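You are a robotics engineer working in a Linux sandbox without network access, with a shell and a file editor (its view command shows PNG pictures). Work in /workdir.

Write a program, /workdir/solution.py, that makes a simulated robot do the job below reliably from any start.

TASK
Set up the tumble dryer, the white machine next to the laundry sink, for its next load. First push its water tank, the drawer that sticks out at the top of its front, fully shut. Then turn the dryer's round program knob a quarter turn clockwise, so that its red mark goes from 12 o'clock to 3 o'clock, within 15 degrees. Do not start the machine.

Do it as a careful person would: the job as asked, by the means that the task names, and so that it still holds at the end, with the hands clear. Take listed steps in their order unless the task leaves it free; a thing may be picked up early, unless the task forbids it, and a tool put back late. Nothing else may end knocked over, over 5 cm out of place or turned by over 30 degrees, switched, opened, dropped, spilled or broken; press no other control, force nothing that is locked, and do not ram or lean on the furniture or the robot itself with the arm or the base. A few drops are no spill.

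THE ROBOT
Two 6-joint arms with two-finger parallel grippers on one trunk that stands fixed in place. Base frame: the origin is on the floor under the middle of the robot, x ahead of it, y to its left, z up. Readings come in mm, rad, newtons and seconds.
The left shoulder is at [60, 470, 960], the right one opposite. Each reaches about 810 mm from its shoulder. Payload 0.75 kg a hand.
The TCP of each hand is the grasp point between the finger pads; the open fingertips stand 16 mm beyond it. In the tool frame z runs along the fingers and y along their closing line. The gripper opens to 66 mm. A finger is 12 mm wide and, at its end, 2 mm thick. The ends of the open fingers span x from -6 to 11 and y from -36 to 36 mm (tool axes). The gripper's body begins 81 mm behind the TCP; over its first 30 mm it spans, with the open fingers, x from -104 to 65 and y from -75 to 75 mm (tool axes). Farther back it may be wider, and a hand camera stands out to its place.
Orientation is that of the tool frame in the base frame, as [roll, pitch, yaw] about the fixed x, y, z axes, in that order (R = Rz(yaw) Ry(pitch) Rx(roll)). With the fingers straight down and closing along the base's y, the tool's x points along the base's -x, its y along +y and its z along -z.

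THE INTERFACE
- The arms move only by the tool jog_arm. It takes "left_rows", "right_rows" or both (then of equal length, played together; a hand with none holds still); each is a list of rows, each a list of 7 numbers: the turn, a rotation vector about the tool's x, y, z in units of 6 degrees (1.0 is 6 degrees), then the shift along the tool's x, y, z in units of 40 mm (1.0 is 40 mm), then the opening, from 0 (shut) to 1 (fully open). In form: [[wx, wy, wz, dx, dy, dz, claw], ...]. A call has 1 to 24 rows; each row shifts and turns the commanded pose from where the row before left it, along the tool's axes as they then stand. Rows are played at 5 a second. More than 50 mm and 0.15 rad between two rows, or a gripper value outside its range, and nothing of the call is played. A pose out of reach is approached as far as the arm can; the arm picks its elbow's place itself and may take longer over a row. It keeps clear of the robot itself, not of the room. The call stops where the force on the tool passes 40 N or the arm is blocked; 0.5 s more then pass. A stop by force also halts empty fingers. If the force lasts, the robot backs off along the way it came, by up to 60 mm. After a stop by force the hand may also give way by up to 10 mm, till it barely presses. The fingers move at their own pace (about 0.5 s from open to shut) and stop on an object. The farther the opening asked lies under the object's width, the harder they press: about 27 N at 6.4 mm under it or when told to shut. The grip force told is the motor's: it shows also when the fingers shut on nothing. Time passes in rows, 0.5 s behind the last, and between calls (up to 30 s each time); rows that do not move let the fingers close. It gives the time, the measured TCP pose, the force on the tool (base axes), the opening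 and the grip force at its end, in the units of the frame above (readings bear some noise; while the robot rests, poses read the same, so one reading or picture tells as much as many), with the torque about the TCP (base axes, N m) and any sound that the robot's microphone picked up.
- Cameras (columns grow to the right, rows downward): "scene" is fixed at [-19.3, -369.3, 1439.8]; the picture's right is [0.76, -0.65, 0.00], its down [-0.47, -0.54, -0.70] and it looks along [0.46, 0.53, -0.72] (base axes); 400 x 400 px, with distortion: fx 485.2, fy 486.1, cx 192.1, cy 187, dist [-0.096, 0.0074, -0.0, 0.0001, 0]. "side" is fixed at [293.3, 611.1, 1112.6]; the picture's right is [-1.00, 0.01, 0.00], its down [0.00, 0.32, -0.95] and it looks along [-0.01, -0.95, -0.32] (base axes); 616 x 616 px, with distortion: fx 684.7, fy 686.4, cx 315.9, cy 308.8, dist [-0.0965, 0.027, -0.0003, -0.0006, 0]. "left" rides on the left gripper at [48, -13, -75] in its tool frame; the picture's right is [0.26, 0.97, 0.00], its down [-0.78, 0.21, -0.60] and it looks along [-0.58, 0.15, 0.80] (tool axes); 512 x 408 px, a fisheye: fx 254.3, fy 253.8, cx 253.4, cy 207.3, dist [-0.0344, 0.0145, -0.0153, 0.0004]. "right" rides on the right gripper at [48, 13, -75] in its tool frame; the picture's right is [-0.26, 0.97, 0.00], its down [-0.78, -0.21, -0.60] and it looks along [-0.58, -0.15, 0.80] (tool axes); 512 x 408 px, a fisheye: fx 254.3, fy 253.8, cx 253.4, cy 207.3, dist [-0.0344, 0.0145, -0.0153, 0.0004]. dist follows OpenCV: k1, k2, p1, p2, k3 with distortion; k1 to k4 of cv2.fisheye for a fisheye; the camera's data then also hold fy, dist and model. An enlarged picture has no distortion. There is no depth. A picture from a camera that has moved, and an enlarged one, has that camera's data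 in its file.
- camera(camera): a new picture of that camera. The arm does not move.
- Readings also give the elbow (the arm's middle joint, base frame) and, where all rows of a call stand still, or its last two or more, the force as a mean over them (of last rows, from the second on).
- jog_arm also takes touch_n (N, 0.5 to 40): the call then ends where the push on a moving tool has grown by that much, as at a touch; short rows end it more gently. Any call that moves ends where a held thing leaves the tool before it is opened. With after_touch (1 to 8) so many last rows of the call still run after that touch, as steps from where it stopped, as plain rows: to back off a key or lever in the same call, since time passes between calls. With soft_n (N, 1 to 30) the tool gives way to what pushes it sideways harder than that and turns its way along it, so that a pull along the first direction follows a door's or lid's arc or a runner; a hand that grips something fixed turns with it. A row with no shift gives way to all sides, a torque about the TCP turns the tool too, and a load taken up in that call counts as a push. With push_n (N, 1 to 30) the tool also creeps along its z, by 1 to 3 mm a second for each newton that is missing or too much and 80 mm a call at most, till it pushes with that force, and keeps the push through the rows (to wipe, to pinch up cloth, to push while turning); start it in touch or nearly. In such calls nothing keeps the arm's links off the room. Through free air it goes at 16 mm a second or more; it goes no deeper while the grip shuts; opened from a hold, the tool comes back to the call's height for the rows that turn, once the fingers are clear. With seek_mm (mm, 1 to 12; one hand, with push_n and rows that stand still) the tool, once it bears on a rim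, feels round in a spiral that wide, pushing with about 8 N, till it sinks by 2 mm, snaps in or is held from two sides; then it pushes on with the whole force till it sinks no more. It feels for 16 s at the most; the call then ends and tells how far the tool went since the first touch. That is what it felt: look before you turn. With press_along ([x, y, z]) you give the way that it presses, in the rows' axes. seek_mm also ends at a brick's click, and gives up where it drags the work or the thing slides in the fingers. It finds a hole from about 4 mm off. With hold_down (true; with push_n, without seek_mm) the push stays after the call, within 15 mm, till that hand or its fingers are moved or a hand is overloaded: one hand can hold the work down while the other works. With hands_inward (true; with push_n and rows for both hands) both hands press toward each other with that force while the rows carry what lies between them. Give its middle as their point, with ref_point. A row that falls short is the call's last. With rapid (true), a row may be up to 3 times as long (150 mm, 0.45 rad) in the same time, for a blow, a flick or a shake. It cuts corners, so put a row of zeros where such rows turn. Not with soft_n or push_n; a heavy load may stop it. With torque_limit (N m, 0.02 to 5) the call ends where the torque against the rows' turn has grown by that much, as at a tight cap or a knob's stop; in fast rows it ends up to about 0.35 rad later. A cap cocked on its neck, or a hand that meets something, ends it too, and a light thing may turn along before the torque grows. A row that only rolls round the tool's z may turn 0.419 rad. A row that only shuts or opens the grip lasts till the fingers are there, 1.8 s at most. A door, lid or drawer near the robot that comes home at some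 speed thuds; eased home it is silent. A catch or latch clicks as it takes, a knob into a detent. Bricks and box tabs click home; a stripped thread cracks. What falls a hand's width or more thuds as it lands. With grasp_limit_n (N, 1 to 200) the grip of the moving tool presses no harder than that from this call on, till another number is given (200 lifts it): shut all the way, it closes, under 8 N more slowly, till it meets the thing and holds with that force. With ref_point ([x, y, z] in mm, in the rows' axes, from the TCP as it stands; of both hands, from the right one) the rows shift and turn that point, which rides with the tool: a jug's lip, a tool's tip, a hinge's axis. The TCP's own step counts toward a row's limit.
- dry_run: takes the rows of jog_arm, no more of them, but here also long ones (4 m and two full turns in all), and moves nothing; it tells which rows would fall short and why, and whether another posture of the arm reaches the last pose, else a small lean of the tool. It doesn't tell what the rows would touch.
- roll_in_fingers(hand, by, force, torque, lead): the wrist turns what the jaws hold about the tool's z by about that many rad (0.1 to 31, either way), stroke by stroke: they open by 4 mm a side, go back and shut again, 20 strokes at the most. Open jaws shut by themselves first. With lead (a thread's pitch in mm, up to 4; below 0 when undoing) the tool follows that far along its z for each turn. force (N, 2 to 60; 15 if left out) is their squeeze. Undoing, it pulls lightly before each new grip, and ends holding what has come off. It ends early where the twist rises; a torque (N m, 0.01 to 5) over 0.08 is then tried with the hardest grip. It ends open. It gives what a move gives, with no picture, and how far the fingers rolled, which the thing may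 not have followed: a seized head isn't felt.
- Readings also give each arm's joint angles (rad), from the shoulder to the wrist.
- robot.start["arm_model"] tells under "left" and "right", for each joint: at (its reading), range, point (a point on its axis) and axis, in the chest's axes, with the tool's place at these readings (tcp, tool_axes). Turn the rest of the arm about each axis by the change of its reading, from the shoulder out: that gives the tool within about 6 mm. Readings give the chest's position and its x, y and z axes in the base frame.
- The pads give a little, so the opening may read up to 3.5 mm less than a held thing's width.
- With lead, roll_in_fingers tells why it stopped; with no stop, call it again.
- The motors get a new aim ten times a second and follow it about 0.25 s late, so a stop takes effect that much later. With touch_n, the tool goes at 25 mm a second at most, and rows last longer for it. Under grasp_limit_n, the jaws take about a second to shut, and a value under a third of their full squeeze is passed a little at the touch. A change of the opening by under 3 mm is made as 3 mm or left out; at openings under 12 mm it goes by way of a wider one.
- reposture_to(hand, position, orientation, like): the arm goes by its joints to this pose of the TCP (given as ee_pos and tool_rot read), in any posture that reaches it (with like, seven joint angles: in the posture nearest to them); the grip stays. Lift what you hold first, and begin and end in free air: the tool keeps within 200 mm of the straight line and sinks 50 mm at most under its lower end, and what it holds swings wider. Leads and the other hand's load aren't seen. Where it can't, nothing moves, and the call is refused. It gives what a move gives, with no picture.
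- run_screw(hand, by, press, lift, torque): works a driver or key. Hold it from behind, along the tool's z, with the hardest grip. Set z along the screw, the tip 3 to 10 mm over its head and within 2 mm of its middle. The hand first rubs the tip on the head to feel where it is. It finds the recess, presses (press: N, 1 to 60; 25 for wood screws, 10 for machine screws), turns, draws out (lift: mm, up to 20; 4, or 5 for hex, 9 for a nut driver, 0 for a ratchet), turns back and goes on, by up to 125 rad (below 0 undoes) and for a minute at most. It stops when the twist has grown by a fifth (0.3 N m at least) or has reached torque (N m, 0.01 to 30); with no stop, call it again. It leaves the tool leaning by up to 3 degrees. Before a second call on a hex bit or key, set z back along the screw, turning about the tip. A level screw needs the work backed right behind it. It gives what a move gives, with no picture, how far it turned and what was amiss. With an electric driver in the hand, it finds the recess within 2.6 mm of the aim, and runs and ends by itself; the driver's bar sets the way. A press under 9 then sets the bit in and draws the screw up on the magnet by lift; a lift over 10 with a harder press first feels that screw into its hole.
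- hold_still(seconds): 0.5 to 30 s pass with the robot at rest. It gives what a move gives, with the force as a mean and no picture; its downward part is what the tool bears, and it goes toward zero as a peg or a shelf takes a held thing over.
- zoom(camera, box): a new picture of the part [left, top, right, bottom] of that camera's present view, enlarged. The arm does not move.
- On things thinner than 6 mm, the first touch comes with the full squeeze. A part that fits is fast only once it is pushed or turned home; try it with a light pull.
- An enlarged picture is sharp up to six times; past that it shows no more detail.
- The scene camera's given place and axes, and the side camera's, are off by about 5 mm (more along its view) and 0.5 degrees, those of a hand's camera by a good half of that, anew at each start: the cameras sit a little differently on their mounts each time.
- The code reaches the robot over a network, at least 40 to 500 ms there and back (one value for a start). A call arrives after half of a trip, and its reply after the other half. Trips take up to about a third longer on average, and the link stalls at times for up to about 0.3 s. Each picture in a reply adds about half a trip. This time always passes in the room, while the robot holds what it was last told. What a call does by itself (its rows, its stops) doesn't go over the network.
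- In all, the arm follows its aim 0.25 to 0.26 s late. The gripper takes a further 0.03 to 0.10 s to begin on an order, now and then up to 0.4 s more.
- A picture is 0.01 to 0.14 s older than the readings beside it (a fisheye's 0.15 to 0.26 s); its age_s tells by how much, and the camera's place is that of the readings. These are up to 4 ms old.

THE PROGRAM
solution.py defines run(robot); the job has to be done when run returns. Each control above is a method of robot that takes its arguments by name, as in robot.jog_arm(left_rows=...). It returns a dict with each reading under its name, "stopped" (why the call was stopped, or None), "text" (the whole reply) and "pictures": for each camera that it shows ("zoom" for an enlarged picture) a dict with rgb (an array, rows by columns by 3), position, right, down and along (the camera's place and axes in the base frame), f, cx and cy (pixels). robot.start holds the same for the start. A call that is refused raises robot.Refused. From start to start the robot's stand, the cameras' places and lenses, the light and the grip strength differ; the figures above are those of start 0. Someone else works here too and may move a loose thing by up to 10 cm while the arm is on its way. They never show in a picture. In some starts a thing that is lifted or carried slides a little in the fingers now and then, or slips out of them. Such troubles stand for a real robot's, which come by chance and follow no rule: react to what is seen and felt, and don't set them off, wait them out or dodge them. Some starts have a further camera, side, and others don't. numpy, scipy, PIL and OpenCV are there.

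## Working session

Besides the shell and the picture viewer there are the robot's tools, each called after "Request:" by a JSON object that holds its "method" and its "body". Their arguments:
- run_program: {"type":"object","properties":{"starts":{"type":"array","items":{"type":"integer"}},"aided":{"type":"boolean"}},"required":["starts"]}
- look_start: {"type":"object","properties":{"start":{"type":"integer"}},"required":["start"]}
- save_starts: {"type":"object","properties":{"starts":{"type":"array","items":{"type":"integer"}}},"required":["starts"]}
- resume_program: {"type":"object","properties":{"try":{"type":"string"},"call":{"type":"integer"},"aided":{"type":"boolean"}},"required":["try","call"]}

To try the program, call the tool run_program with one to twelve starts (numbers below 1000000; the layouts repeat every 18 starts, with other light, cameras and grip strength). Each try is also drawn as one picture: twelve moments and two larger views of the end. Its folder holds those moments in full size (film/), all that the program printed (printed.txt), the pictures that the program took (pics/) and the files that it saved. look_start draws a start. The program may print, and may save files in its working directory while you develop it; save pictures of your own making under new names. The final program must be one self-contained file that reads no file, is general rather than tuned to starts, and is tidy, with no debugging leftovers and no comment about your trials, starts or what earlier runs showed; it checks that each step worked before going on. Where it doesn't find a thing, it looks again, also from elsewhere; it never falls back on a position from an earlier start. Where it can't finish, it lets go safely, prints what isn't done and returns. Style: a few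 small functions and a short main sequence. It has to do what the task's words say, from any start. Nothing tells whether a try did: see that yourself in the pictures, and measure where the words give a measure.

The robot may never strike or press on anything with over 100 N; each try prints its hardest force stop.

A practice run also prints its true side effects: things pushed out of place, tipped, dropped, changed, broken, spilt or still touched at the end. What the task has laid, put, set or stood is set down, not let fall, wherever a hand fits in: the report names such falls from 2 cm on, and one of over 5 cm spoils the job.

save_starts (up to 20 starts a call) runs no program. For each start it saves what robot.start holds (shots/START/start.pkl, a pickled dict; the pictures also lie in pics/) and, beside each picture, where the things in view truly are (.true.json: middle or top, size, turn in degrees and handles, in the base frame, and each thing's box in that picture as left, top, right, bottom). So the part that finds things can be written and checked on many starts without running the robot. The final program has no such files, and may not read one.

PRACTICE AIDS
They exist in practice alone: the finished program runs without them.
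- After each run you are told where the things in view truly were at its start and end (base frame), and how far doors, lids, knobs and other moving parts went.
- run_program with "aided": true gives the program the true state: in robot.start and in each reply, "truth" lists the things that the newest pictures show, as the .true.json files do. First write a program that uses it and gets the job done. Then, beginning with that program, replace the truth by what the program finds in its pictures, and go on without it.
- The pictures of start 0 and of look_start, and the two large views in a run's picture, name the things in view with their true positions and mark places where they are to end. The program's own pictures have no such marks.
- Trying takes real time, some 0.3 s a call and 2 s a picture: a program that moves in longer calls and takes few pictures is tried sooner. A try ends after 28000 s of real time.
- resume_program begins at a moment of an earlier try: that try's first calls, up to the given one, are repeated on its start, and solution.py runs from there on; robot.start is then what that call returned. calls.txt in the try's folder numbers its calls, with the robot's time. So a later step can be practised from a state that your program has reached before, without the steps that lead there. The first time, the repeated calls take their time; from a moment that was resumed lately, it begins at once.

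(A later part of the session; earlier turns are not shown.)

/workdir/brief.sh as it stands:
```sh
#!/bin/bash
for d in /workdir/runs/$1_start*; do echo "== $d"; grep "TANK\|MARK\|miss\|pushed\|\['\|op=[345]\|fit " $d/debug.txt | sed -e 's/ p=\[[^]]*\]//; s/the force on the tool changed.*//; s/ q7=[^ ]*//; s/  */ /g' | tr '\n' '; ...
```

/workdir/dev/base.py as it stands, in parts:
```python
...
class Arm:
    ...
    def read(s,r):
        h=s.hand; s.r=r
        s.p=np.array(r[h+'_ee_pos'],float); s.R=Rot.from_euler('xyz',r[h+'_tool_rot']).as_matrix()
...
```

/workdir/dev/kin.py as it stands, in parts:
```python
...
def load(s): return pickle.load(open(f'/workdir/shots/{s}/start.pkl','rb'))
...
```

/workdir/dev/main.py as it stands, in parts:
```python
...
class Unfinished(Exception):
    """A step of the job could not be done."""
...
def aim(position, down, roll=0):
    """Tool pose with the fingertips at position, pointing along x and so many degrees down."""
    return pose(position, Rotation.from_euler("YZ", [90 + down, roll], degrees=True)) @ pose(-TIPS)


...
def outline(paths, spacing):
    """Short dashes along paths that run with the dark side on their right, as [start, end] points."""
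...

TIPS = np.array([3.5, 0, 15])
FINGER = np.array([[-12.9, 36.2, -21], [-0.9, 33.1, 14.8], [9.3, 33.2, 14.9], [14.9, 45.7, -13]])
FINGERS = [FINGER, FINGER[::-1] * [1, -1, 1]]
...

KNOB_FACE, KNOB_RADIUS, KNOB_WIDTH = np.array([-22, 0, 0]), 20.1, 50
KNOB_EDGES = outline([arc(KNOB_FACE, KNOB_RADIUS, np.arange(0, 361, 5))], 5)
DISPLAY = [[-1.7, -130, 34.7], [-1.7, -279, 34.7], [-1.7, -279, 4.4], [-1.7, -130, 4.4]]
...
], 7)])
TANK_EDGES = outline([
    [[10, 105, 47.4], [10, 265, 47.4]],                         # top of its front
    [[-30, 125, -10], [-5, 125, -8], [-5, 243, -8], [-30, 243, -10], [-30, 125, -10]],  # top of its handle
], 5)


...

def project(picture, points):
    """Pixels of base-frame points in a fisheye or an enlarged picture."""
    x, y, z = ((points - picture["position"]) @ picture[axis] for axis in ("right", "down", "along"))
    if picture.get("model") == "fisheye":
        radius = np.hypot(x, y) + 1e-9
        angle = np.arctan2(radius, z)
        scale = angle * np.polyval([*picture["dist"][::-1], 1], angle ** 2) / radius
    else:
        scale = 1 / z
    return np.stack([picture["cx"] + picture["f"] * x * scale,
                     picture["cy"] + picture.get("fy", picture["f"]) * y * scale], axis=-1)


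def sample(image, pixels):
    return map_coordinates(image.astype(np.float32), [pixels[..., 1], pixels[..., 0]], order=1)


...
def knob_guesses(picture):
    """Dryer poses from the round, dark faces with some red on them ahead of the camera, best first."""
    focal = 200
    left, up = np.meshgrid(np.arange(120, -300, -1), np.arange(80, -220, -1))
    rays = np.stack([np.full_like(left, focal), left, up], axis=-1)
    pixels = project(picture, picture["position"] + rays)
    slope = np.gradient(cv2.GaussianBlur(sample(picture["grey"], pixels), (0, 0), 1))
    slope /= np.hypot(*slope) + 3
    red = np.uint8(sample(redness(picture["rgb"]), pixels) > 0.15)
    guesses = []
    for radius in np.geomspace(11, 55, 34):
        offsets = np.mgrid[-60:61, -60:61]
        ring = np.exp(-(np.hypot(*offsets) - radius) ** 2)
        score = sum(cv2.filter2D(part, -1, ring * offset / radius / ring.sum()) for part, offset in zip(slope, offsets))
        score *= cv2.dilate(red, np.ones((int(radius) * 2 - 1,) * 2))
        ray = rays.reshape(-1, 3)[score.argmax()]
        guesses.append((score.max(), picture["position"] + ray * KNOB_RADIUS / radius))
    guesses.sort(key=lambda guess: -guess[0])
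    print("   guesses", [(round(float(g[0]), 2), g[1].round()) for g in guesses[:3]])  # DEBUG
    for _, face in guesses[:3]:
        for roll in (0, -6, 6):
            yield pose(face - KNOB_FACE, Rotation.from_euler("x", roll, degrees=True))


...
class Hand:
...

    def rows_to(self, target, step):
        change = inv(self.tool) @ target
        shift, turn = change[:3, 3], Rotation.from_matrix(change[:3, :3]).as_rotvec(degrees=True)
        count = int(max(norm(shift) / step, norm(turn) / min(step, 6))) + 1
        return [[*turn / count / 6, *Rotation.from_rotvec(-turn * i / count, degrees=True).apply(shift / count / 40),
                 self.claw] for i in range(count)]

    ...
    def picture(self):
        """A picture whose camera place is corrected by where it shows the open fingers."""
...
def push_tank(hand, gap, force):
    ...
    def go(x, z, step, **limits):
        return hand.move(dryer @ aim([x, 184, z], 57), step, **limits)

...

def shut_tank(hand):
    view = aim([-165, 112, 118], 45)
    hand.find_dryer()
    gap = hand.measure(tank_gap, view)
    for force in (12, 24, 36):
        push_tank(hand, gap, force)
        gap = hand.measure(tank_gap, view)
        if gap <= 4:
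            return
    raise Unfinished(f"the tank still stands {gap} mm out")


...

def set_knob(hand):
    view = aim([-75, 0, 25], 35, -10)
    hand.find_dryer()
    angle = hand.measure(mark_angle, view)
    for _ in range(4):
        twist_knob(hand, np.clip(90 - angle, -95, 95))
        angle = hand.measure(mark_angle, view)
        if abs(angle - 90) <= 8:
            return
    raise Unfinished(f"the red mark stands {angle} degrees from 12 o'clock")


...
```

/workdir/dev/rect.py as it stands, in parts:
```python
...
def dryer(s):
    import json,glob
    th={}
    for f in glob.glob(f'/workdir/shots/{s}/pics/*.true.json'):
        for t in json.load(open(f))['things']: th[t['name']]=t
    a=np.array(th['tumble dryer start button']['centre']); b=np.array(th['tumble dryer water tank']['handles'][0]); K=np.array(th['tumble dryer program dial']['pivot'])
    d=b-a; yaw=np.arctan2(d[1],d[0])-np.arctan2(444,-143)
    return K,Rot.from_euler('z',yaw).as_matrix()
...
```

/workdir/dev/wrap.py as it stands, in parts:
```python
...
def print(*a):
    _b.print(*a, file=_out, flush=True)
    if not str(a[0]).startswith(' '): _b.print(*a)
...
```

```bash
cd /workdir/dev && python - <<'EOF'
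s=open('main.py').read()
s=s.replace('for force in (12, 24, 36):','for force in (12, 18, 30):')
a=s.index('def project('); b=s.index('def sample(')
s=s[:a]+'''def project(picture, points):
    """Pixels of base-frame points in a hand camera's fisheye picture."""
    x, y, z = ((points - picture["position"]) @ picture[axis] for axis in ("right", "down", "along"))
    radius = np.hypot(x, y) + 1e-9
    angle = np.arctan2(radius, z)
    scale = angle * np.polyval([*picture["dist"][::-1], 1], angle ** 2) / radius
    return np.stack([picture["cx"] + picture["f"] * x * scale, picture["cy"] + picture["fy"] * y * scale], axis=-1)


'''+s[b:]
s=s.replace('''TIPS = np.array([3.5, 0, 15])
''','''# The gripper in the tool frame: the point between the fingertips and the open fingers' outlines.
TIPS = np.array([3.5, 0, 15])
''').replace('''KNOB_FACE, KNOB_RADIUS, KNOB_WIDTH = np.array([-22, 0, 0]), 20.1, 50
''','''# The dryer's shape in its own frame, with the tank shut.
KNOB_FACE, FACE_RADIUS, KNOB_WIDTH = np.array([-22, 0, 0]), 20.1, 50
''').replace('KNOB_RADIUS','FACE_RADIUS')
s=s.replace('''TANK_EDGES = outline([
    [[10, 105, 47.4], [10, 265, 47.4]],                         # top of its front
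    [[-30, 125, -10], [-5, 125, -8], [-5, 243, -8], [-30, 243, -10], [-30, 125, -10]],  # top of its handle
], 5)
''','''TANK_MIDDLE = 184
TANK_TOP = [[10, 105, 47.4], [10, 265, 47.4]]
TANK_HANDLE = [[-30, 125, -10], [-5, 125, -8], [-5, 243, -8], [-30, 243, -10]]
TANK_EDGES = outline([TANK_TOP, TANK_HANDLE + TANK_HANDLE[:1]], 5)
''').replace('aim([x, 184, z], 57)','aim([x, TANK_MIDDLE, z], 57)')
s=s.replace('''    guesses = []
    for radius in np.geomspace(11, 55, 34):
        offsets = np.mgrid[-60:61, -60:61]
''','''    offsets, guesses = np.mgrid[-60:61, -60:61], []
    for radius in np.geomspace(11, 55, 34):
''')
s=s.replace('''    def rows_to(self, target, step):
''','''    def rows_to(self, target, step):
        """Jog rows along the straight line to a tool pose, of at most step mm or degrees each."""
''')
s=s.replace('''def shut_tank(hand):
''','''def shut_tank(hand):
    """Push the tank in, harder each time, until a picture shows it flush with the front."""
''').replace('''def set_knob(hand):
''','''def set_knob(hand):
    """Turn the knob until a picture shows its mark at 3 o'clock."""
''')
open('main.py','w').write(s)
EOF
grep -v "# DEBUG" main.py > ../solution.py; cd ..; python -m pyflakes solution.py 2>/dev/null; awk 'length>120' solution.py; wc -l solution.py; sed -n 150,400p solution.py
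```

```text
371 solution.py
    offsets, guesses = np.mgrid[-60:61, -60:61], []
    for radius in np.geomspace(11, 55, 34):
        ring = np.exp(-(np.hypot(*offsets) - radius) ** 2)
        score = sum(cv2.filter2D(part, -1, ring * offset / radius / ring.sum()) for part, offset in zip(slope, offsets))
        score *= cv2.dilate(red, np.ones((int(radius) * 2 - 1,) * 2))
        ray = rays.reshape(-1, 3)[score.argmax()]
        guesses.append((score.max(), picture["position"] + ray * FACE_RADIUS / radius))
    guesses.sort(key=lambda guess: -guess[0])
    for _, face in guesses[:3]:
        for roll in (0, -6, 6):
            yield pose(face - KNOB_FACE, Rotation.from_euler("x", roll, degrees=True))


def locate_dryer(picture, guesses, share):
    """The first guess, refined, for which that share of both the knob's and the front's edges fit; else None."""
    for guess in guesses:
        dryer, in_view, matched = fit(picture, FRONT_EDGES, guess, (10, 3))
        if matched[:len(KNOB_EDGES)].mean() > share and matched.sum() > share * in_view.sum():
            return dryer
    return None


def tank_gap(picture, dryer):
    """How far the tank stands out of the dryer's front; None if the picture doesn't show it."""
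    def match(gap):
        dashes = placed(dryer, TANK_EDGES - [gap, 0, 0])
        pixels, _, strength = find_edges(picture, dashes, 8)
        misses = norm(pixels - project(picture, dashes[:, 0]), axis=1)
        return np.mean((strength > 0.15) * np.exp(-(misses / 3) ** 2))

    gap = max(range(-10, 200), key=match)
    return gap if match(gap) > 0.55 else None


def mark_angle(picture, dryer):
    """Where the knob's red mark points, clockwise from 12 o'clock; None if the picture doesn't show it."""
    angles = np.arange(-90, 270)
    face = np.array([arc(KNOB_FACE, radius, angles) for radius in range(11, 20)])
    red = sample(redness(picture["rgb"]), project(picture, placed(dryer, face))).mean(axis=0)
    red = gaussian_filter1d(red, 3, mode="wrap")
    return angles[red.argmax()] if red.max() - np.median(red) > 0.15 else None


# ---------------------------------------------------------------- arms

class Hand:
    """One arm, its latest readings and where its camera last saw the dryer."""

    def __init__(self, robot, side):
        self.robot, self.side, self.reply = robot, side, robot.start
        self.claw, self.dryer = 1.0, None
        self.mount, self.mount_match = np.zeros(3), 0.7

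    @property
    def tool(self):
        turn = Rotation.from_euler("xyz", self.reply[self.side + "_tool_rot"])
        return pose(self.reply[self.side + "_ee_pos"], turn)

    def rows_to(self, target, step):
        """Jog rows along the straight line to a tool pose, of at most step mm or degrees each."""
        change = inv(self.tool) @ target
        shift, turn = change[:3, 3], Rotation.from_matrix(change[:3, :3]).as_rotvec(degrees=True)
        count = int(max(norm(shift) / step, norm(turn) / min(step, 6))) + 1
        return [[*turn / count / 6, *Rotation.from_rotvec(-turn * i / count, degrees=True).apply(shift / count / 40),
                 self.claw] for i in range(count)]

    def move(self, target, step=20, **limits):
        """Go straight to a tool pose and settle there. Gives whether nothing stopped the arm."""
        rows = np.array(self.rows_to(target, step) + [[0] * 6 + [self.claw]] * 2).tolist()
        for first in range(0, len(rows), 24):
            self.reply = self.robot.jog_arm(**{self.side + "_rows": rows[first:first + 24]}, **limits)
            if self.reply["stopped"]:
                return False
        return True

    def travel(self, target):
        """Go to a tool pose through what should be free air."""
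        if not self.move(target):
            raise Unfinished(f"something is in the {self.side} arm's way")

    def park(self):
        """Wait above the work and out of the other arm's way."""
        self.travel(aim([300, {"left": 200, "right": -290}[self.side], 955], 70))

    def grip(self, claw):
        """Open (1) or shut (0) the fingers. Gives the opening that they reach."""
        self.claw = claw
        self.move(self.tool)
        return self.reply[self.side + "_opening"]

    def picture(self):
        """A picture whose camera place is corrected by where it shows the open fingers."""
        picture = dict(self.robot.camera(camera=self.side)["pictures"][self.side])
        picture["grey"] = picture["rgb"] @ [0.1, 0.4, 0.5]
        picture["clear"] = np.ones(picture["rgb"].shape[:2])
        seen, _, matched = fit(picture, FINGER_EDGES, self.tool @ pose(self.mount), (5, 0.1))
        if matched.mean() > self.mount_match:
            self.mount, self.mount_match = (inv(self.tool) @ seen)[:3, 3], matched.mean()
        picture["position"] = picture["position"] - self.tool[:3, :3] @ self.mount
        picture["clear"] = clear_view(picture, self.tool)
        return picture

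    def look(self, close=False):
        """Find the dryer in a new picture. Gives the picture, or None if the dryer isn't in it.

        Close up, where the hand shades the knob, it is only followed from where it was last seen.
        """
        picture = self.picture()
        last_seen = [] if self.dryer is None else [self.dryer]
        if close:
            dryer = locate_dryer(picture, last_seen, 0.5)
        else:
            dryer = locate_dryer(picture, chain(last_seen, knob_guesses(picture)), 0.73)
        if dryer is None:
            return None
        self.dryer = dryer
        return picture

    def find_dryer(self):
        """Look for the dryer's front from a distance, from other places too if need be."""
        y = {"left": -45, "right": -170}[self.side]
        for aside, z, down in ((0, 890, 45), (-40, 905, 53), (40, 880, 36), (-80, 890, 45), (80, 905, 48)):
            self.travel(aim([298, y + aside, z], down))
            if self.look() is not None:
                return
        raise Unfinished(f"the {self.side} camera can't find the dryer")

    def measure(self, read, view):
        """Read something off the dryer from a pose in its frame, and from beside that if need be."""
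        for shift in ([0, 0, 0], [0, -25, 15], [0, 25, 15], [-20, 0, 30]):
            self.travel(self.dryer @ pose(shift) @ view)
            picture = self.look()
            value = None if picture is None else read(picture, self.dryer)
            if value is not None:
                return value
        raise Unfinished(f"the {self.side} camera can't make out the {read.__name__.replace('_', ' ')}")

    def steer(self, target, tolerance):
        """Bring the fingertips to a pose in the dryer's frame by sight. Gives whether they got there."""
        for _ in range(6):
            if not self.move(self.dryer @ target, 6) or self.look(close=True) is None:
                return False
            miss = placed(inv(self.dryer @ target) @ self.tool, TIPS) - TIPS
            if np.abs(miss).max() < tolerance:
                return True
        return False


# ---------------------------------------------------------------- the job

def push_tank(hand, gap, force):
    """Push the tank's front above its handle with the fingertips, ease it home with that force and back off."""
    upright = Rotation.align_vectors([[0, 0, 1]], [hand.dryer[:3, 2]])[0]
    dryer = pose(hand.tool[:3, 3], upright) @ pose(-hand.tool[:3, 3]) @ hand.dryer

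    def go(x, z, step, **limits):
        return hand.move(dryer @ aim([x, TANK_MIDDLE, z], 57), step, **limits)

    hand.claw = 0.05
    if go(-gap - 50, 85, 20) and go(-gap - 50, 20, 10):
        go(-40, 20, 10, touch_n=35)
        go(25, 20, 3, touch_n=force)
    hand.move(pose(dryer[:3, :3] @ [-45, 0, 30]) @ hand.tool, 10)
    hand.claw = 1


def shut_tank(hand):
    """Push the tank in, harder each time, until a picture shows it flush with the front."""
    view = aim([-165, 112, 118], 45)
    hand.find_dryer()
    gap = hand.measure(tank_gap, view)
    for force in (12, 18, 30):
        push_tank(hand, gap, force)
        gap = hand.measure(tank_gap, view)
        if gap <= 4:
            return
    raise Unfinished(f"the tank still stands {gap} mm out")


def twist_knob(hand, turn):
    """Lower the open fingers round the knob, grip it, turn it clockwise, let go and draw back."""
    way = [(aim([-34, 0, 4], 22, -20), 8),
           (aim([-11, 0, 3], 0, -25), 6),
           (aim([-6, 0, 0], 0, -25 - max(turn, 0)), 3.5)]
    reached = list(takewhile(lambda stage: hand.steer(*stage), way))
    if len(reached) == len(way) and abs(hand.grip(0) - KNOB_WIDTH) < 4:
        roll = Rotation.from_euler("z", turn, degrees=True)
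        hand.move(hand.tool @ pose(TIPS, roll) @ pose(-TIPS), 5, torque_limit=1)
    hand.grip(1)
    for target, _ in reversed(reached[:2]):
        hand.move(hand.dryer @ target, 6)


def set_knob(hand):
    """Turn the knob until a picture shows its mark at 3 o'clock."""
    view = aim([-75, 0, 25], 35, -10)
    hand.find_dryer()
    angle = hand.measure(mark_angle, view)
    for _ in range(4):
        twist_knob(hand, np.clip(90 - angle, -95, 95))
        angle = hand.measure(mark_angle, view)
        if abs(angle - 90) <= 8:
            return
    raise Unfinished(f"the red mark stands {angle} degrees from 12 o'clock")


def run(robot):
    left, right = Hand(robot, "left"), Hand(robot, "right")
    undone = "shutting the tank and turning the knob"
    try:
        right.park()
        shut_tank(left)
        undone = "turning the knob"
        left.park()
        set_knob(right)
        undone = "taking the hand away"
        right.park()
        print("The tank is shut and the knob's mark is at 3 o'clock.")
    except (Unfinished, robot.Refused) as trouble:
        print(f"Not done: {undone}, because {trouble}.")
        left.grip(1)
        right.grip(1)
```

```bash
cd /workdir/dev && python - <<'EOF'
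import pickle
log=pickle.load(open('/workdir/runs/007_start9/log.pkl','rb')); print(list(log[2][3]))
s=open('main.py').read()
s=s.replace('''        self.claw, self.dryer = 1.0, None
''','''        self.claw, self.clicks, self.dryer = 1.0, 0, None
''').replace('''            if self.reply["stopped"]:
                return False
''','''            self.clicks += self.reply["text"].count("click")
            if self.reply["stopped"]:
                return False
''').replace('''"""One arm, its latest readings and where its camera last saw the dryer."""''','''"""One arm: its latest readings, the clicks heard while it moved and where its camera last saw the dryer."""''')
s=s.replace('''until a picture shows it flush with the front."""''','''until its catch has clicked and a picture shows it flush."""''')
s=s.replace('''        if gap <= 4:
            return
    raise Unfinished(f"the tank still stands {gap} mm out")
''','''        if hand.clicks and gap <= FLUSH:
            break
    if gap > FLUSH:
        raise Unfinished(f"the tank still stands {gap} mm out")
''').replace('TANK_MIDDLE = 184\n','TANK_MIDDLE, FLUSH = 184, 4\n')
open('main.py','w').write(s)
EOF
cat main.py wrap.py > ../solution.py; sed -i 's/op=\[345\]/op=[345][0-9]/' ../brief.sh
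```

```text
['stopped', 'text', 'time', 'left_ee_pos', 'left_tool_rot', 'left_contact_force', 'left_mean force', 'left_moment', 'left_opening', 'left_grip_force', 'left_joint angles', 'left_elbow', 'right_ee_pos', 'right_tool_rot', 'right_contact_force', 'right_mean force', 'right_moment', 'right_opening', 'right_grip_force', 'right_joint angles', 'right_elbow', "left joints allow a turn about the tool's z of", 'chest position', 'chest axes']
```

Request:
{"method": "run_program", "body": {"starts": [1801,3602,5404,7206,9007,10810,12611,14412]}}

```text
start 1801: the program ran to its end; ended at 63 s after 31 calls; force stops 0; side effects: none; picture: runs/009_start1801/film.png
truly, at the start (base frame, mm): tumble dryer water tank middle [431.0, 50.0, 768.0], slid to 120.0 (shut 0.0, open 200.0); tumble dryer program dial middle [487.0, -129.0, 776.0], turned to -0.0 degrees (shut 0.0, open 315.0); lint brush middle [544.0, -325.0, 864.0], turned -80.0 degrees; first yellow clothespin arm middle [556.0, -150.0, 855.0], turned to -0.0 degrees (shut 0.0, open 19.0); clothespin middle [564.0, -144.0, 855.0], turned 21.0 degrees; tumble dryer power button middle [511.0, -282.0, 760.0], slid to -0.0 (shut 0.0, open 2.0); tumble dryer start button middle [521.0, -387.0, 760.0], slid to -0.0 (shut 0.0, open 2.0); first red clothespin arm middle [636.0, -157.0, 855.0], turned to -0.0 degrees (shut 0.0, open 19.0); clothespin middle [636.0, -147.0, 855.0], turned 75.0 degrees; washing machine start button middle [479.0, 227.0, 760.0], slid to -0.0 (shut 0.0, open 2.0); laundry pod middle [585.0, 271.0, 863.0], turned -84.0 degrees; laundry pod middle [580.0, 315.0, 863.0], turned -92.0 degrees; laundry pod middle [629.0, 276.0, 863.0], turned -92.0 degrees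; clothespin middle [722.0, -160.0, 855.0], turned 130.0 degrees; first blue clothespin arm middle [730.0, -166.0, 855.0], turned to -0.0 degrees (shut 0.0, open 19.0); laundry pod middle [624.0, 320.0, 863.0], turned -76.0 degrees
truly, at the end (base frame, mm): tumble dryer water tank middle [550.0, 62.0, 768.0], slid to -0.0 (shut 0.0, open 200.0); tumble dryer program dial middle [487.0, -129.0, 776.0], turned to 89.6 degrees (shut 0.0, open 315.0); lint brush middle [544.0, -325.0, 864.0], turned -80.0 degrees; washing machine start button middle [479.0, 227.0, 760.0], slid to -0.0 (shut 0.0, open 2.0); washing machine power button middle [468.0, 332.0, 760.0], slid to -0.0 (shut 0.0, open 2.0); tumble dryer power button middle [511.0, -282.0, 760.0], slid to -0.0 (shut 0.0, open 2.0); laundry pod middle [585.0, 271.0, 863.0], turned -84.0 degrees; first yellow clothespin arm middle [556.0, -150.0, 855.0], turned to -0.0 degrees (shut 0.0, open 19.0); laundry pod middle [580.0, 315.0, 863.0], turned -92.0 degrees; tumble dryer start button middle [521.0, -387.0, 760.0], slid to -0.0 (shut 0.0, open 2.0); clothespin middle [564.0, -144.0, 855.0], turned 21.0 degrees; laundry pod middle [629.0, 276.0, 863.0], turned -92.0 degrees; laundry pod middle [624.0, 320.0, 863.0], turned -76.0 degrees; washing machine program dial middle [444.0, 485.0, 776.0], turned to -0.0 degrees (shut 0.0, open 315.0); pod dish middle [648.0, 300.0, 859.0], turned -84.0 degrees; first red clothespin arm middle [636.0, -157.0, 855.0], turned to -0.0 degrees (shut 0.0, open 19.0)
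truly, parts that move: tumble dryer water tank slides from 0 (shut) to 200 (open) mm: 120 at the start, -0 to 120 on the way, -0 at the end; tumble dryer program dial turns from 0 (shut) to 315 (open) degrees: -0 at the start, -0 to 89.6 on the way, 89.6 at the end; first yellow clothespin arm turns from 0 (shut) to 19 (open) degrees: -0 at the start, -0 to -0 on the way, -0 at the end; tumble dryer power button slides from 0 (shut) to 2 (open) mm: -0 at the start, -0 to -0 on the way, -0 at the end; tumble dryer start button slides from 0 (shut) to 2 (open) mm: -0 at the start, -0 to -0 on the way, -0 at the end; first red clothespin arm turns from 0 (shut) to 19 (open) degrees: -0 at the start, -0 to -0 on the way, -0 at the end; washing machine start button slides from 0 (shut) to 2 (open) mm: -0 at the start, -0 to -0 on the way, -0 at the end; first blue clothespin arm turns from 0 (shut) to 19 (open) degrees: -0 at the start, -0 to -0 on the way, -0 at the end
The tank is shut and the knob's mark is at 3 o'clock.

start 3602: the program ran to its end; ended at 73 s after 31 calls; force stops 0; side effects: none; picture: runs/009_start3602/film.png
truly, at the start (base frame, mm): tumble dryer water tank middle [432.0, 80.0, 768.0], slid to 120.0 (shut 0.0, open 200.0); tumble dryer program dial middle [482.0, -100.0, 776.0], turned to -0.0 degrees (shut 0.0, open 315.0); lint brush middle [532.0, -298.0, 864.0], turned -82.0 degrees; first yellow clothespin arm middle [550.0, -123.0, 855.0], turned to -0.0 degrees (shut 0.0, open 19.0); clothespin middle [558.0, -119.0, 855.0], turned 19.0 degrees; tumble dryer power button middle [500.0, -254.0, 760.0], slid to -0.0 (shut 0.0, open 2.0); washing machine start button middle [485.0, 256.0, 760.0], slid to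 -0.0 (shut 0.0, open 2.0); laundry pod middle [593.0, 296.0, 863.0], turned -86.0 degrees; laundry pod middle [590.0, 340.0, 863.0], turned -94.0 degrees; first red clothespin arm middle [629.0, -134.0, 855.0], turned to -0.0 degrees (shut 0.0, open 19.0); clothespin middle [630.0, -124.0, 855.0], turned 74.0 degrees; laundry pod middle [637.0, 299.0, 863.0], turned -94.0 degrees; washing machine power button middle [478.0, 360.0, 760.0], slid to -0.0 (shut 0.0, open 2.0); laundry pod middle [634.0, 343.0, 863.0], turned -78.0 degrees; pod dish middle [657.0, 323.0, 859.0], turned -86.0 degrees; laundry pod middle [681.0, 302.0, 863.0], turned -78.0 degrees
truly, at the end (base frame, mm): tumble dryer water tank middle [551.0, 88.0, 768.0], slid to -0.0 (shut 0.0, open 200.0); tumble dryer program dial middle [482.0, -100.0, 776.0], turned to 89.4 degrees (shut 0.0, open 315.0); lint brush middle [532.0, -298.0, 864.0], turned -82.0 degrees; washing machine start button middle [485.0, 256.0, 760.0], slid to -0.0 (shut 0.0, open 2.0); tumble dryer power button middle [500.0, -254.0, 760.0], slid to -0.0 (shut 0.0, open 2.0); tumble dryer start button middle [508.0, -359.0, 760.0], slid to -0.0 (shut 0.0, open 2.0); first yellow clothespin arm middle [550.0, -123.0, 855.0], turned to -0.0 degrees (shut 0.0, open 19.0); washing machine power button middle [478.0, 360.0, 760.0], slid to -0.0 (shut 0.0, open 2.0); clothespin middle [558.0, -119.0, 855.0], turned 19.0 degrees; laundry pod middle [590.0, 340.0, 863.0], turned -94.0 degrees; laundry pod middle [637.0, 299.0, 863.0], turned -94.0 degrees; pod dish middle [657.0, 323.0, 859.0], turned -86.0 degrees; washing machine program dial middle [459.0, 515.0, 776.0], turned to -0.0 degrees (shut 0.0, open 315.0); washcloth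 middle [678.0, 57.0, 853.0], its own corners [[549.0, 150.0, 853.0], [582.0, -65.0, 853.0], [799.0, -33.0, 853.0], [767.0, 182.0, 853.0]], 100% lying open; laundry pod middle [678.0, 346.0, 863.0], turned -86.0 degrees
truly, parts that move: tumble dryer water tank slides from 0 (shut) to 200 (open) mm: 120 at the start, -0 to 120 on the way, -0 at the end; tumble dryer program dial turns from 0 (shut) to 315 (open) degrees: -0 at the start, -0 to 89.4 on the way, 89.4 at the end; first yellow clothespin arm turns from 0 (shut) to 19 (open) degrees: -0 at the start, -0 to -0 on the way, -0 at the end; tumble dryer power button slides from 0 (shut) to 2 (open) mm: -0 at the start, -0 to -0 on the way, -0 at the end; washing machine start button slides from 0 (shut) to 2 (open) mm: -0 at the start, -0 to -0 on the way, -0 at the end; first red clothespin arm turns from 0 (shut) to 19 (open) degrees: -0 at the start, -0 to -0 on the way, -0 at the end; washing machine power button slides from 0 (shut) to 2 (open) mm: -0 at the start, -0 to -0 on the way, -0 at the end; first blue clothespin arm turns from 0 (shut) to 19 (open) degrees: -0 at the start, -0 to -0 on the way, -0 at the end
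The tank is shut and the knob's mark is at 3 o'clock.

start 5404: the program ran to its end; ended at 62 s after 31 calls; force stops 0; side effects: none; picture: runs/009_start5404/film.png
truly, at the start (base frame, mm): tumble dryer water tank middle [441.0, 29.0, 768.0], slid to 120.0 (shut 0.0, open 200.0); tumble dryer program dial middle [488.0, -152.0, 776.0], turned to -0.0 degrees (shut 0.0, open 315.0); lint brush middle [535.0, -351.0, 864.0], turned -83.0 degrees; first yellow clothespin arm middle [555.0, -176.0, 855.0], turned to -0.0 degrees (shut 0.0, open 19.0); clothespin middle [564.0, -172.0, 855.0], turned 18.0 degrees; tumble dryer power button middle [504.0, -307.0, 760.0], slid to -0.0 (shut 0.0, open 2.0); first red clothespin arm middle [635.0, -188.0, 855.0], turned to -0.0 degrees (shut 0.0, open 19.0); clothespin middle [636.0, -178.0, 855.0], turned 73.0 degrees; tumble dryer start button middle [509.0, -411.0, 760.0], slid to -0.0 (shut 0.0, open 2.0); washing machine start button middle [497.0, 204.0, 760.0], slid to -0.0 (shut 0.0, open 2.0); clothespin middle [721.0, -195.0, 855.0], turned 128.0 degrees; first blue clothespin arm middle [728.0, -201.0, 855.0], turned to -0.0 degrees (shut 0.0, open 19.0); laundry pod middle [605.0, 242.0, 863.0], turned -87.0 degrees; laundry pod middle [603.0, 286.0, 863.0], turned -95.0 degrees; washcloth middle [686.0, 2.0, 853.0], its own corners [[559.0, 97.0, 853.0], [588.0, -119.0, 853.0], [806.0, -91.0, 853.0], [777.0, 125.0, 853.0]], 100% lying open; laundry pod middle [649.0, 245.0, 863.0], turned -95.0 degrees
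truly, at the end (base frame, mm): tumble dryer water tank middle [560.0, 35.0, 768.0], slid to -0.0 (shut 0.0, open 200.0); tumble dryer program dial middle [488.0, -152.0, 776.0], turned to 89.5 degrees (shut 0.0, open 315.0); lint brush middle [535.0, -351.0, 864.0], turned -83.0 degrees; washing machine start button middle [497.0, 204.0, 760.0], slid to -0.0 (shut 0.0, open 2.0); tumble dryer power button middle [504.0, -307.0, 760.0], slid to -0.0 (shut 0.0, open 2.0); first yellow clothespin arm middle [555.0, -176.0, 855.0], turned to -0.0 degrees (shut 0.0, open 19.0); washing machine power button middle [491.0, 309.0, 760.0], slid to -0.0 (shut 0.0, open 2.0); clothespin middle [564.0, -172.0, 855.0], turned 18.0 degrees; tumble dryer start button middle [509.0, -411.0, 760.0], slid to -0.0 (shut 0.0, open 2.0); laundry pod middle [605.0, 242.0, 863.0], turned -87.0 degrees; laundry pod middle [603.0, 286.0, 863.0], turned -95.0 degrees; first red clothespin arm middle [635.0, -188.0, 855.0], turned to -0.0 degrees (shut 0.0, open 19.0); laundry pod middle [649.0, 245.0, 863.0], turned -95.0 degrees; clothespin middle [636.0, -178.0, 855.0], turned 73.0 degrees; washing machine program dial middle [475.0, 463.0, 776.0], turned to -0.0 degrees (shut 0.0, open 315.0); laundry pod middle [647.0, 289.0, 863.0], turned -79.0 degrees
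truly, parts that move: tumble dryer water tank slides from 0 (shut) to 200 (open) mm: 120 at the start, -0 to 120 on the way, -0 at the end; tumble dryer program dial turns from 0 (shut) to 315 (open) degrees: -0 at the start, -0 to 89.5 on the way, 89.5 at the end; first yellow clothespin arm turns from 0 (shut) to 19 (open) degrees: -0 at the start, -0 to -0 on the way, -0 at the end; tumble dryer power button slides from 0 (shut) to 2 (open) mm: -0 at the start, -0 to -0 on the way, -0 at the end; first red clothespin arm turns from 0 (shut) to 19 (open) degrees: -0 at the start, -0 to -0 on the way, -0 at the end; tumble dryer start button slides from 0 (shut) to 2 (open) mm: -0 at the start, -0 to -0 on the way, -0 at the end; washing machine start button slides from 0 (shut) to 2 (open) mm: -0 at the start, -0 to -0 on the way, -0 at the end; first blue clothespin arm turns from 0 (shut) to 19 (open) degrees: -0 at the start, -0 to -0 on the way, -0 at the end
The tank is shut and the knob's mark is at 3 o'clock.

start 7206: the program ran to its end; ended at 70 s after 31 calls; force stops 0; side effects: none; picture: runs/009_start7206/film.png
truly, at the start (base frame, mm): tumble dryer water tank middle [456.0, 39.0, 768.0], slid to 120.0 (shut 0.0, open 200.0); tumble dryer program dial middle [494.0, -144.0, 776.0], turned to -0.0 degrees (shut 0.0, open 315.0); lint brush middle [532.0, -345.0, 864.0], turned -86.0 degrees; first yellow clothespin arm middle [561.0, -172.0, 855.0], turned to -0.0 degrees (shut 0.0, open 19.0); clothespin middle [570.0, -167.0, 855.0], turned 15.0 degrees; tumble dryer power button middle [503.0, -299.0, 760.0], slid to -0.0 (shut 0.0, open 2.0); tumble dryer start button middle [503.0, -404.0, 760.0], slid to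 -0.0 (shut 0.0, open 2.0); first red clothespin arm middle [639.0, -187.0, 855.0], turned to -0.0 degrees (shut 0.0, open 19.0); clothespin middle [641.0, -177.0, 855.0], turned 70.0 degrees; washing machine start button middle [521.0, 211.0, 760.0], slid to -0.0 (shut 0.0, open 2.0); laundry pod middle [631.0, 244.0, 863.0], turned -90.0 degrees; clothespin middle [725.0, -198.0, 855.0], turned 125.0 degrees; first blue clothespin arm middle [732.0, -205.0, 855.0], turned to -0.0 degrees (shut 0.0, open 19.0); washing machine power button middle [521.0, 316.0, 760.0], slid to -0.0 (shut 0.0, open 2.0); laundry pod middle [631.0, 288.0, 863.0], turned -98.0 degrees; laundry pod middle [675.0, 244.0, 863.0], turned -98.0 degrees
truly, at the end (base frame, mm): tumble dryer water tank middle [576.0, 39.0, 768.0], slid to -0.0 (shut 0.0, open 200.0); tumble dryer program dial middle [494.0, -144.0, 776.0], turned to 89.8 degrees (shut 0.0, open 315.0); lint brush middle [532.0, -345.0, 864.0], turned -86.0 degrees; tumble dryer power button middle [503.0, -299.0, 760.0], slid to -0.0 (shut 0.0, open 2.0); washing machine start button middle [521.0, 211.0, 760.0], slid to -0.0 (shut 0.0, open 2.0); tumble dryer start button middle [503.0, -404.0, 760.0], slid to -0.0 (shut 0.0, open 2.0); first yellow clothespin arm middle [561.0, -172.0, 855.0], turned to -0.0 degrees (shut 0.0, open 19.0); clothespin middle [570.0, -167.0, 855.0], turned 15.0 degrees; washing machine power button middle [521.0, 316.0, 760.0], slid to -0.0 (shut 0.0, open 2.0); laundry pod middle [631.0, 244.0, 863.0], turned -90.0 degrees; laundry pod middle [631.0, 288.0, 863.0], turned -98.0 degrees; first red clothespin arm middle [639.0, -187.0, 855.0], turned to -0.0 degrees (shut 0.0, open 19.0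); clothespin middle [641.0, -177.0, 855.0], turned 70.0 degrees; washing machine program dial middle [512.0, 471.0, 776.0], turned to -0.0 degrees (shut 0.0, open 315.0); pod dish middle [697.0, 266.0, 859.0], turned -90.0 degrees
truly, parts that move: tumble dryer water tank slides from 0 (shut) to 200 (open) mm: 120 at the start, -0 to 120 on the way, -0 at the end; tumble dryer program dial turns from 0 (shut) to 315 (open) degrees: -0 at the start, -0 to 89.8 on the way, 89.8 at the end; first yellow clothespin arm turns from 0 (shut) to 19 (open) degrees: -0 at the start, -0 to -0 on the way, -0 at the end; tumble dryer power button slides from 0 (shut) to 2 (open) mm: -0 at the start, -0 to -0 on the way, -0 at the end; tumble dryer start button slides from 0 (shut) to 2 (open) mm: -0 at the start, -0 to -0 on the way, -0 at the end; first red clothespin arm turns from 0 (shut) to 19 (open) degrees: -0 at the start, -0 to -0 on the way, -0 at the end; washing machine start button slides from 0 (shut) to 2 (open) mm: -0 at the start, -0 to -0 on the way, -0 at the end; first blue clothespin arm turns from 0 (shut) to 19 (open) degrees: -0 at the start, -0 to -0 on the way, -0 at the end
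The tank is shut and the knob's mark is at 3 o'clock.

start 9007: the program ran to its end; ended at 66 s after 31 calls; force stops 0; side effects: none; picture: runs/009_start9007/film.png
truly, at the start (base frame, mm): tumble dryer water tank middle [430.0, -2.0, 768.0], slid to 120.0 (shut 0.0, open 200.0); tumble dryer program dial middle [463.0, -186.0, 776.0], turned to -0.0 degrees (shut 0.0, open 315.0); lint brush middle [495.0, -388.0, 864.0], turned -87.0 degrees; first yellow clothespin arm middle [529.0, -216.0, 855.0], turned to -0.0 degrees (shut 0.0, open 19.0); clothespin middle [538.0, -212.0, 855.0], turned 13.0 degrees; first red clothespin arm middle [607.0, -234.0, 855.0], turned to -0.0 degrees (shut 0.0, open 19.0); clothespin middle [609.0, -224.0, 855.0], turned 68.0 degrees; tumble dryer power button middle [468.0, -342.0, 760.0], slid to -0.0 (shut 0.0, open 2.0); tumble dryer start button middle [465.0, -447.0, 760.0], slid to -0.0 (shut 0.0, open 2.0); washing machine start button middle [500.0, 168.0, 760.0], slid to -0.0 (shut 0.0, open 2.0); clothespin middle [693.0, -247.0, 855.0], turned 123.0 degrees; first blue clothespin arm middle [700.0, -254.0, 855.0], turned to -0.0 degrees (shut 0.0, open 19.0); laundry pod middle [611.0, 198.0, 863.0], turned -91.0 degrees; washing machine power button middle [503.0, 273.0, 760.0], slid to -0.0 (shut 0.0, open 2.0); laundry pod middle [612.0, 242.0, 863.0], turned -99.0 degrees; laundry pod middle [655.0, 197.0, 863.0], turned -99.0 degrees
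truly, at the end (base frame, mm): tumble dryer water tank middle [550.0, -5.0, 768.0], slid to -0.0 (shut 0.0, open 200.0); tumble dryer program dial middle [463.0, -186.0, 776.0], turned to 89.6 degrees (shut 0.0, open 315.0); lint brush middle [495.0, -388.0, 864.0], turned -87.0 degrees; first yellow clothespin arm middle [529.0, -216.0, 855.0], turned to -0.0 degrees (shut 0.0, open 19.0); tumble dryer power button middle [468.0, -342.0, 760.0], slid to -0.0 (shut 0.0, open 2.0); clothespin middle [538.0, -212.0, 855.0], turned 13.0 degrees; washing machine start button middle [500.0, 168.0, 760.0], slid to -0.0 (shut 0.0, open 2.0); washing machine power button middle [503.0, 273.0, 760.0], slid to -0.0 (shut 0.0, open 2.0); tumble dryer start button middle [465.0, -447.0, 760.0], slid to -0.0 (shut 0.0, open 2.0); laundry pod middle [611.0, 198.0, 863.0], turned -91.0 degrees; laundry pod middle [612.0, 242.0, 863.0], turned -99.0 degrees; first red clothespin arm middle [607.0, -234.0, 855.0], turned to -0.0 degrees (shut 0.0, open 19.0); clothespin middle [609.0, -224.0, 855.0], turned 68.0 degrees; washing machine program dial middle [499.0, 428.0, 776.0], turned to -0.0 degrees (shut 0.0, open 315.0); laundry pod middle [655.0, 197.0, 863.0], turned -99.0 degrees; laundry pod middle [656.0, 241.0, 863.0], turned -83.0 degrees
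truly, parts that move: tumble dryer water tank slides from 0 (shut) to 200 (open) mm: 120 at the start, -0 to 120 on the way, -0 at the end; tumble dryer program dial turns from 0 (shut) to 315 (open) degrees: -0 at the start, -0 to 89.6 on the way, 89.6 at the end; first yellow clothespin arm turns from 0 (shut) to 19 (open) degrees: -0 at the start, -0 to -0 on the way, -0 at the end; first red clothespin arm turns from 0 (shut) to 19 (open) degrees: -0 at the start, -0 to -0 on the way, -0 at the end; tumble dryer power button slides from 0 (shut) to 2 (open) mm: -0 at the start, -0 to -0 on the way, -0 at the end; tumble dryer start button slides from 0 (shut) to 2 (open) mm: -0 at the start, -0 to -0 on the way, -0 at the end; washing machine start button slides from 0 (shut) to 2 (open) mm: -0 at the start, -0 to -0 on the way, -0 at the end; first blue clothespin arm turns from 0 (shut) to 19 (open) degrees: -0 at the start, -0 to -0 on the way, -0 at the end
The tank is shut and the knob's mark is at 3 o'clock.

start 10810: the program ran to its end; ended at 60 s after 31 calls; force stops 0; side effects: none; picture: runs/009_start10810/film.png
truly, at the start (base frame, mm): tumble dryer water tank middle [428.0, 20.0, 768.0], slid to 120.0 (shut 0.0, open 200.0); tumble dryer program dial middle [464.0, -164.0, 776.0], turned to -0.0 degrees (shut 0.0, open 315.0); lint brush middle [499.0, -365.0, 864.0], turned -87.0 degrees; first yellow clothespin arm middle [530.0, -192.0, 855.0], turned to -0.0 degrees (shut 0.0, open 19.0); clothespin middle [539.0, -188.0, 855.0], turned 14.0 degrees; first red clothespin arm middle [609.0, -209.0, 855.0], turned to -0.0 degrees (shut 0.0, open 19.0); tumble dryer power button middle [470.0, -319.0, 760.0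], slid to -0.0 (shut 0.0, open 2.0); clothespin middle [610.0, -199.0, 855.0], turned 69.0 degrees; tumble dryer start button middle [469.0, -424.0, 760.0], slid to -0.0 (shut 0.0, open 2.0); clothespin middle [694.0, -221.0, 855.0], turned 124.0 degrees; first blue clothespin arm middle [701.0, -228.0, 855.0], turned to -0.0 degrees (shut 0.0, open 19.0); washing machine start button middle [496.0, 191.0, 760.0], slid to -0.0 (shut 0.0, open 2.0); lint screen middle [786.0, -362.0, 930.0], turned -91.0 degrees; laundry pod middle [606.0, 223.0, 863.0], turned -91.0 degrees; washcloth middle [672.0, -22.0, 853.0], its own corners [[551.0, 81.0, 853.0], [566.0, -136.0, 853.0], [786.0, -122.0, 853.0], [771.0, 95.0, 853.0]], 100% lying open; laundry pod middle [607.0, 267.0, 863.0], turned -99.0 degrees
truly, at the end (base frame, mm): tumble dryer water tank middle [548.0, 19.0, 768.0], slid to -0.0 (shut 0.0, open 200.0); tumble dryer program dial middle [464.0, -164.0, 776.0], turned to 89.4 degrees (shut 0.0, open 315.0); lint brush middle [499.0, -365.0, 864.0], turned -87.0 degrees; tumble dryer power button middle [470.0, -319.0, 760.0], slid to -0.0 (shut 0.0, open 2.0); first yellow clothespin arm middle [530.0, -192.0, 855.0], turned to -0.0 degrees (shut 0.0, open 19.0); clothespin middle [539.0, -188.0, 855.0], turned 14.0 degrees; washing machine start button middle [496.0, 191.0, 760.0], slid to -0.0 (shut 0.0, open 2.0); tumble dryer start button middle [469.0, -424.0, 760.0], slid to -0.0 (shut 0.0, open 2.0); washing machine power button middle [497.0, 296.0, 760.0], slid to -0.0 (shut 0.0, open 2.0); laundry pod middle [606.0, 223.0, 863.0], turned -91.0 degrees; laundry pod middle [607.0, 267.0, 863.0], turned -99.0 degrees; first red clothespin arm middle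 [609.0, -209.0, 855.0], turned to -0.0 degrees (shut 0.0, open 19.0); clothespin middle [610.0, -199.0, 855.0], turned 69.0 degrees; laundry pod middle [650.0, 223.0, 863.0], turned -99.0 degrees; laundry pod middle [651.0, 267.0, 863.0], turned -83.0 degrees; washing machine program dial middle [490.0, 451.0, 776.0], turned to -0.0 degrees (shut 0.0, open 315.0)
truly, parts that move: tumble dryer water tank slides from 0 (shut) to 200 (open) mm: 120 at the start, -0 to 120 on the way, -0 at the end; tumble dryer program dial turns from 0 (shut) to 315 (open) degrees: -0 at the start, -0 to 89.4 on the way, 89.4 at the end; first yellow clothespin arm turns from 0 (shut) to 19 (open) degrees: -0 at the start, -0 to -0 on the way, -0 at the end; first red clothespin arm turns from 0 (shut) to 19 (open) degrees: -0 at the start, -0 to -0 on the way, -0 at the end; tumble dryer power button slides from 0 (shut) to 2 (open) mm: -0 at the start, -0 to -0 on the way, -0 at the end; tumble dryer start button slides from 0 (shut) to 2 (open) mm: -0 at the start, -0 to -0 on the way, -0 at the end; first blue clothespin arm turns from 0 (shut) to 19 (open) degrees: -0 at the start, -0 to -0 on the way, -0 at the end; washing machine start button slides from 0 (shut) to 2 (open) mm: -0 at the start, -0 to -0 on the way, -0 at the end
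The tank is shut and the knob's mark is at 3 o'clock.

start 12611: the program ran to its end; ended at 63 s after 31 calls; force stops 0; side effects: none; picture: runs/009_start12611/film.png
truly, at the start (base frame, mm): tumble dryer water tank middle [432.0, 73.0, 768.0], slid to 120.0 (shut 0.0, open 200.0); tumble dryer program dial middle [476.0, -109.0, 776.0], turned to -0.0 degrees (shut 0.0, open 315.0); lint brush middle [520.0, -308.0, 864.0], turned -84.0 degrees; first yellow clothespin arm middle [543.0, -134.0, 855.0], turned to -0.0 degrees (shut 0.0, open 19.0); clothespin middle [552.0, -129.0, 855.0], turned 17.0 degrees; tumble dryer power button middle [490.0, -263.0, 760.0], slid to -0.0 (shut 0.0, open 2.0); first red clothespin arm middle [623.0, -147.0, 855.0], turned to -0.0 degrees (shut 0.0, open 19.0); clothespin middle [624.0, -137.0, 855.0], turned 72.0 degrees; tumble dryer start button middle [494.0, -368.0, 760.0], slid to -0.0 (shut 0.0, open 2.0); washing machine start button middle [491.0, 247.0, 760.0], slid to -0.0 (shut 0.0, open 2.0); laundry pod middle [600.0, 284.0, 863.0], turned -88.0 degrees; clothespin middle [709.0, -155.0, 855.0], turned 127.0 degrees; first blue clothespin arm middle [716.0, -161.0, 855.0], turned to -0.0 degrees (shut 0.0, open 19.0); laundry pod middle [598.0, 328.0, 863.0], turned -96.0 degrees; laundry pod middle [644.0, 286.0, 863.0], turned -96.0 degrees; washcloth middle [677.0, 42.0, 853.0], its own corners [[552.0, 140.0, 853.0], [577.0, -77.0, 853.0], [796.0, -52.0, 853.0], [770.0, 164.0, 853.0]], 100% lying open
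truly, at the end (base frame, mm): tumble dryer water tank middle [552.0, 78.0, 768.0], slid to -0.0 (shut 0.0, open 200.0); tumble dryer program dial middle [476.0, -109.0, 776.0], turned to 89.4 degrees (shut 0.0, open 315.0); lint brush middle [520.0, -308.0, 864.0], turned -84.0 degrees; tumble dryer power button middle [490.0, -263.0, 760.0], slid to -0.0 (shut 0.0, open 2.0); washing machine start button middle [491.0, 247.0, 760.0], slid to -0.0 (shut 0.0, open 2.0); tumble dryer start button middle [494.0, -368.0, 760.0], slid to -0.0 (shut 0.0, open 2.0); first yellow clothespin arm middle [543.0, -134.0, 855.0], turned to -0.0 degrees (shut 0.0, open 19.0); clothespin middle [552.0, -129.0, 855.0], turned 17.0 degrees; washing machine power button middle [487.0, 352.0, 760.0], slid to -0.0 (shut 0.0, open 2.0); laundry pod middle [600.0, 284.0, 863.0], turned -88.0 degrees; laundry pod middle [598.0, 328.0, 863.0], turned -96.0 degrees; laundry pod middle [644.0, 286.0, 863.0], turned -96.0 degrees; laundry pod middle [642.0, 330.0, 863.0], turned -80.0 degrees; washing machine program dial middle [473.0, 507.0, 776.0], turned to -0.0 degrees (shut 0.0, open 315.0); pod dish middle [665.0, 309.0, 859.0], turned -88.0 degrees; laundry pod middle [688.0, 287.0, 863.0], turned -80.0 degrees
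truly, parts that move: tumble dryer water tank slides from 0 (shut) to 200 (open) mm: 120 at the start, -0 to 120 on the way, -0 at the end; tumble dryer program dial turns from 0 (shut) to 315 (open) degrees: -0 at the start, -0 to 89.4 on the way, 89.4 at the end; first yellow clothespin arm turns from 0 (shut) to 19 (open) degrees: -0 at the start, -0 to -0 on the way, -0 at the end; tumble dryer power button slides from 0 (shut) to 2 (open) mm: -0 at the start, -0 to -0 on the way, -0 at the end; first red clothespin arm turns from 0 (shut) to 19 (open) degrees: -0 at the start, -0 to -0 on the way, -0 at the end; tumble dryer start button slides from 0 (shut) to 2 (open) mm: -0 at the start, -0 to -0 on the way, -0 at the end; washing machine start button slides from 0 (shut) to 2 (open) mm: -0 at the start, -0 to -0 on the way, -0 at the end; first blue clothespin arm turns from 0 (shut) to 19 (open) degrees: -0 at the start, -0 to -0 on the way, -0 at the end
The tank is shut and the knob's mark is at 3 o'clock.

start 14412: the program ran to its end; ended at 66 s after 31 calls; force stops 0; side effects: none; picture: runs/009_start14412/film.png
truly, at the start (base frame, mm): tumble dryer water tank middle [459.0, 26.0, 768.0], slid to 120.0 (shut 0.0, open 200.0); tumble dryer program dial middle [477.0, -160.0, 776.0], turned to -0.0 degrees (shut 0.0, open 315.0); lint brush middle [493.0, -364.0, 864.0], turned -92.0 degrees; first yellow clothespin arm middle [540.0, -194.0, 855.0], turned to -0.0 degrees (shut 0.0, open 19.0); clothespin middle [550.0, -191.0, 855.0], turned 9.0 degrees; first red clothespin arm middle [617.0, -218.0, 855.0], turned to -0.0 degrees (shut 0.0, open 19.0); tumble dryer power button middle [469.0, -315.0, 760.0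], slid to -0.0 (shut 0.0, open 2.0); clothespin middle [620.0, -208.0, 855.0], turned 64.0 degrees; tumble dryer start button middle [459.0, -420.0, 760.0], slid to -0.0 (shut 0.0, open 2.0); clothespin middle [701.0, -238.0, 855.0], turned 119.0 degrees; first blue clothespin arm middle [707.0, -246.0, 855.0], turned to -0.0 degrees (shut 0.0, open 19.0); washing machine start button middle [541.0, 190.0, 760.0], slid to -0.0 (shut 0.0, open 2.0); lint screen middle [780.0, -387.0, 930.0], turned -96.0 degrees; laundry pod middle [654.0, 212.0, 863.0], turned -96.0 degrees; washcloth middle [697.0, -38.0, 853.0], its own corners [[586.0, 76.0, 853.0], [581.0, -142.0, 853.0], [801.0, -148.0, 853.0], [806.0, 70.0, 853.0]], 100% lying open; laundry pod middle [659.0, 256.0, 863.0], turned -104.0 degrees
truly, at the end (base frame, mm): tumble dryer water tank middle [578.0, 14.0, 768.0], slid to -0.0 (shut 0.0, open 200.0); tumble dryer program dial middle [477.0, -160.0, 776.0], turned to 89.4 degrees (shut 0.0, open 315.0); lint brush middle [493.0, -364.0, 864.0], turned -92.0 degrees; tumble dryer power button middle [469.0, -315.0, 760.0], slid to -0.0 (shut 0.0, open 2.0); first yellow clothespin arm middle [540.0, -194.0, 855.0], turned to -0.0 degrees (shut 0.0, open 19.0); tumble dryer start button middle [459.0, -420.0, 760.0], slid to -0.0 (shut 0.0, open 2.0); clothespin middle [550.0, -191.0, 855.0], turned 9.0 degrees; washing machine start button middle [541.0, 190.0, 760.0], slid to -0.0 (shut 0.0, open 2.0); first red clothespin arm middle [617.0, -218.0, 855.0], turned to -0.0 degrees (shut 0.0, open 19.0); washing machine power button middle [552.0, 295.0, 760.0], slid to -0.0 (shut 0.0, open 2.0); clothespin middle [620.0, -208.0, 855.0], turned 64.0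 degrees; laundry pod middle [654.0, 212.0, 863.0], turned -96.0 degrees; laundry pod middle [659.0, 256.0, 863.0], turned -104.0 degrees; laundry pod middle [698.0, 207.0, 863.0], turned -104.0 degrees; washing machine program dial middle [560.0, 450.0, 776.0], turned to -0.0 degrees (shut 0.0, open 315.0); laundry pod middle [703.0, 251.0, 863.0], turned -88.0 degrees
truly, parts that move: tumble dryer water tank slides from 0 (shut) to 200 (open) mm: 120 at the start, -0 to 120 on the way, -0 at the end; tumble dryer program dial turns from 0 (shut) to 315 (open) degrees: -0 at the start, -0 to 89.4 on the way, 89.4 at the end; first yellow clothespin arm turns from 0 (shut) to 19 (open) degrees: -0 at the start, -0 to -0 on the way, -0 at the end; first red clothespin arm turns from 0 (shut) to 19 (open) degrees: -0 at the start, -0 to -0 on the way, -0 at the end; tumble dryer power button slides from 0 (shut) to 2 (open) mm: -0 at the start, -0 to -0 on the way, -0 at the end; tumble dryer start button slides from 0 (shut) to 2 (open) mm: -0 at the start, -0 to -0 on the way, -0 at the end; first blue clothespin arm turns from 0 (shut) to 19 (open) degrees: -0 at the start, -0 to -0 on the way, -0 at the end; washing machine start button slides from 0 (shut) to 2 (open) mm: -0 at the start, -0 to -0 on the way, -0 at the end
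The tank is shut and the knob's mark is at 3 o'clock.
```

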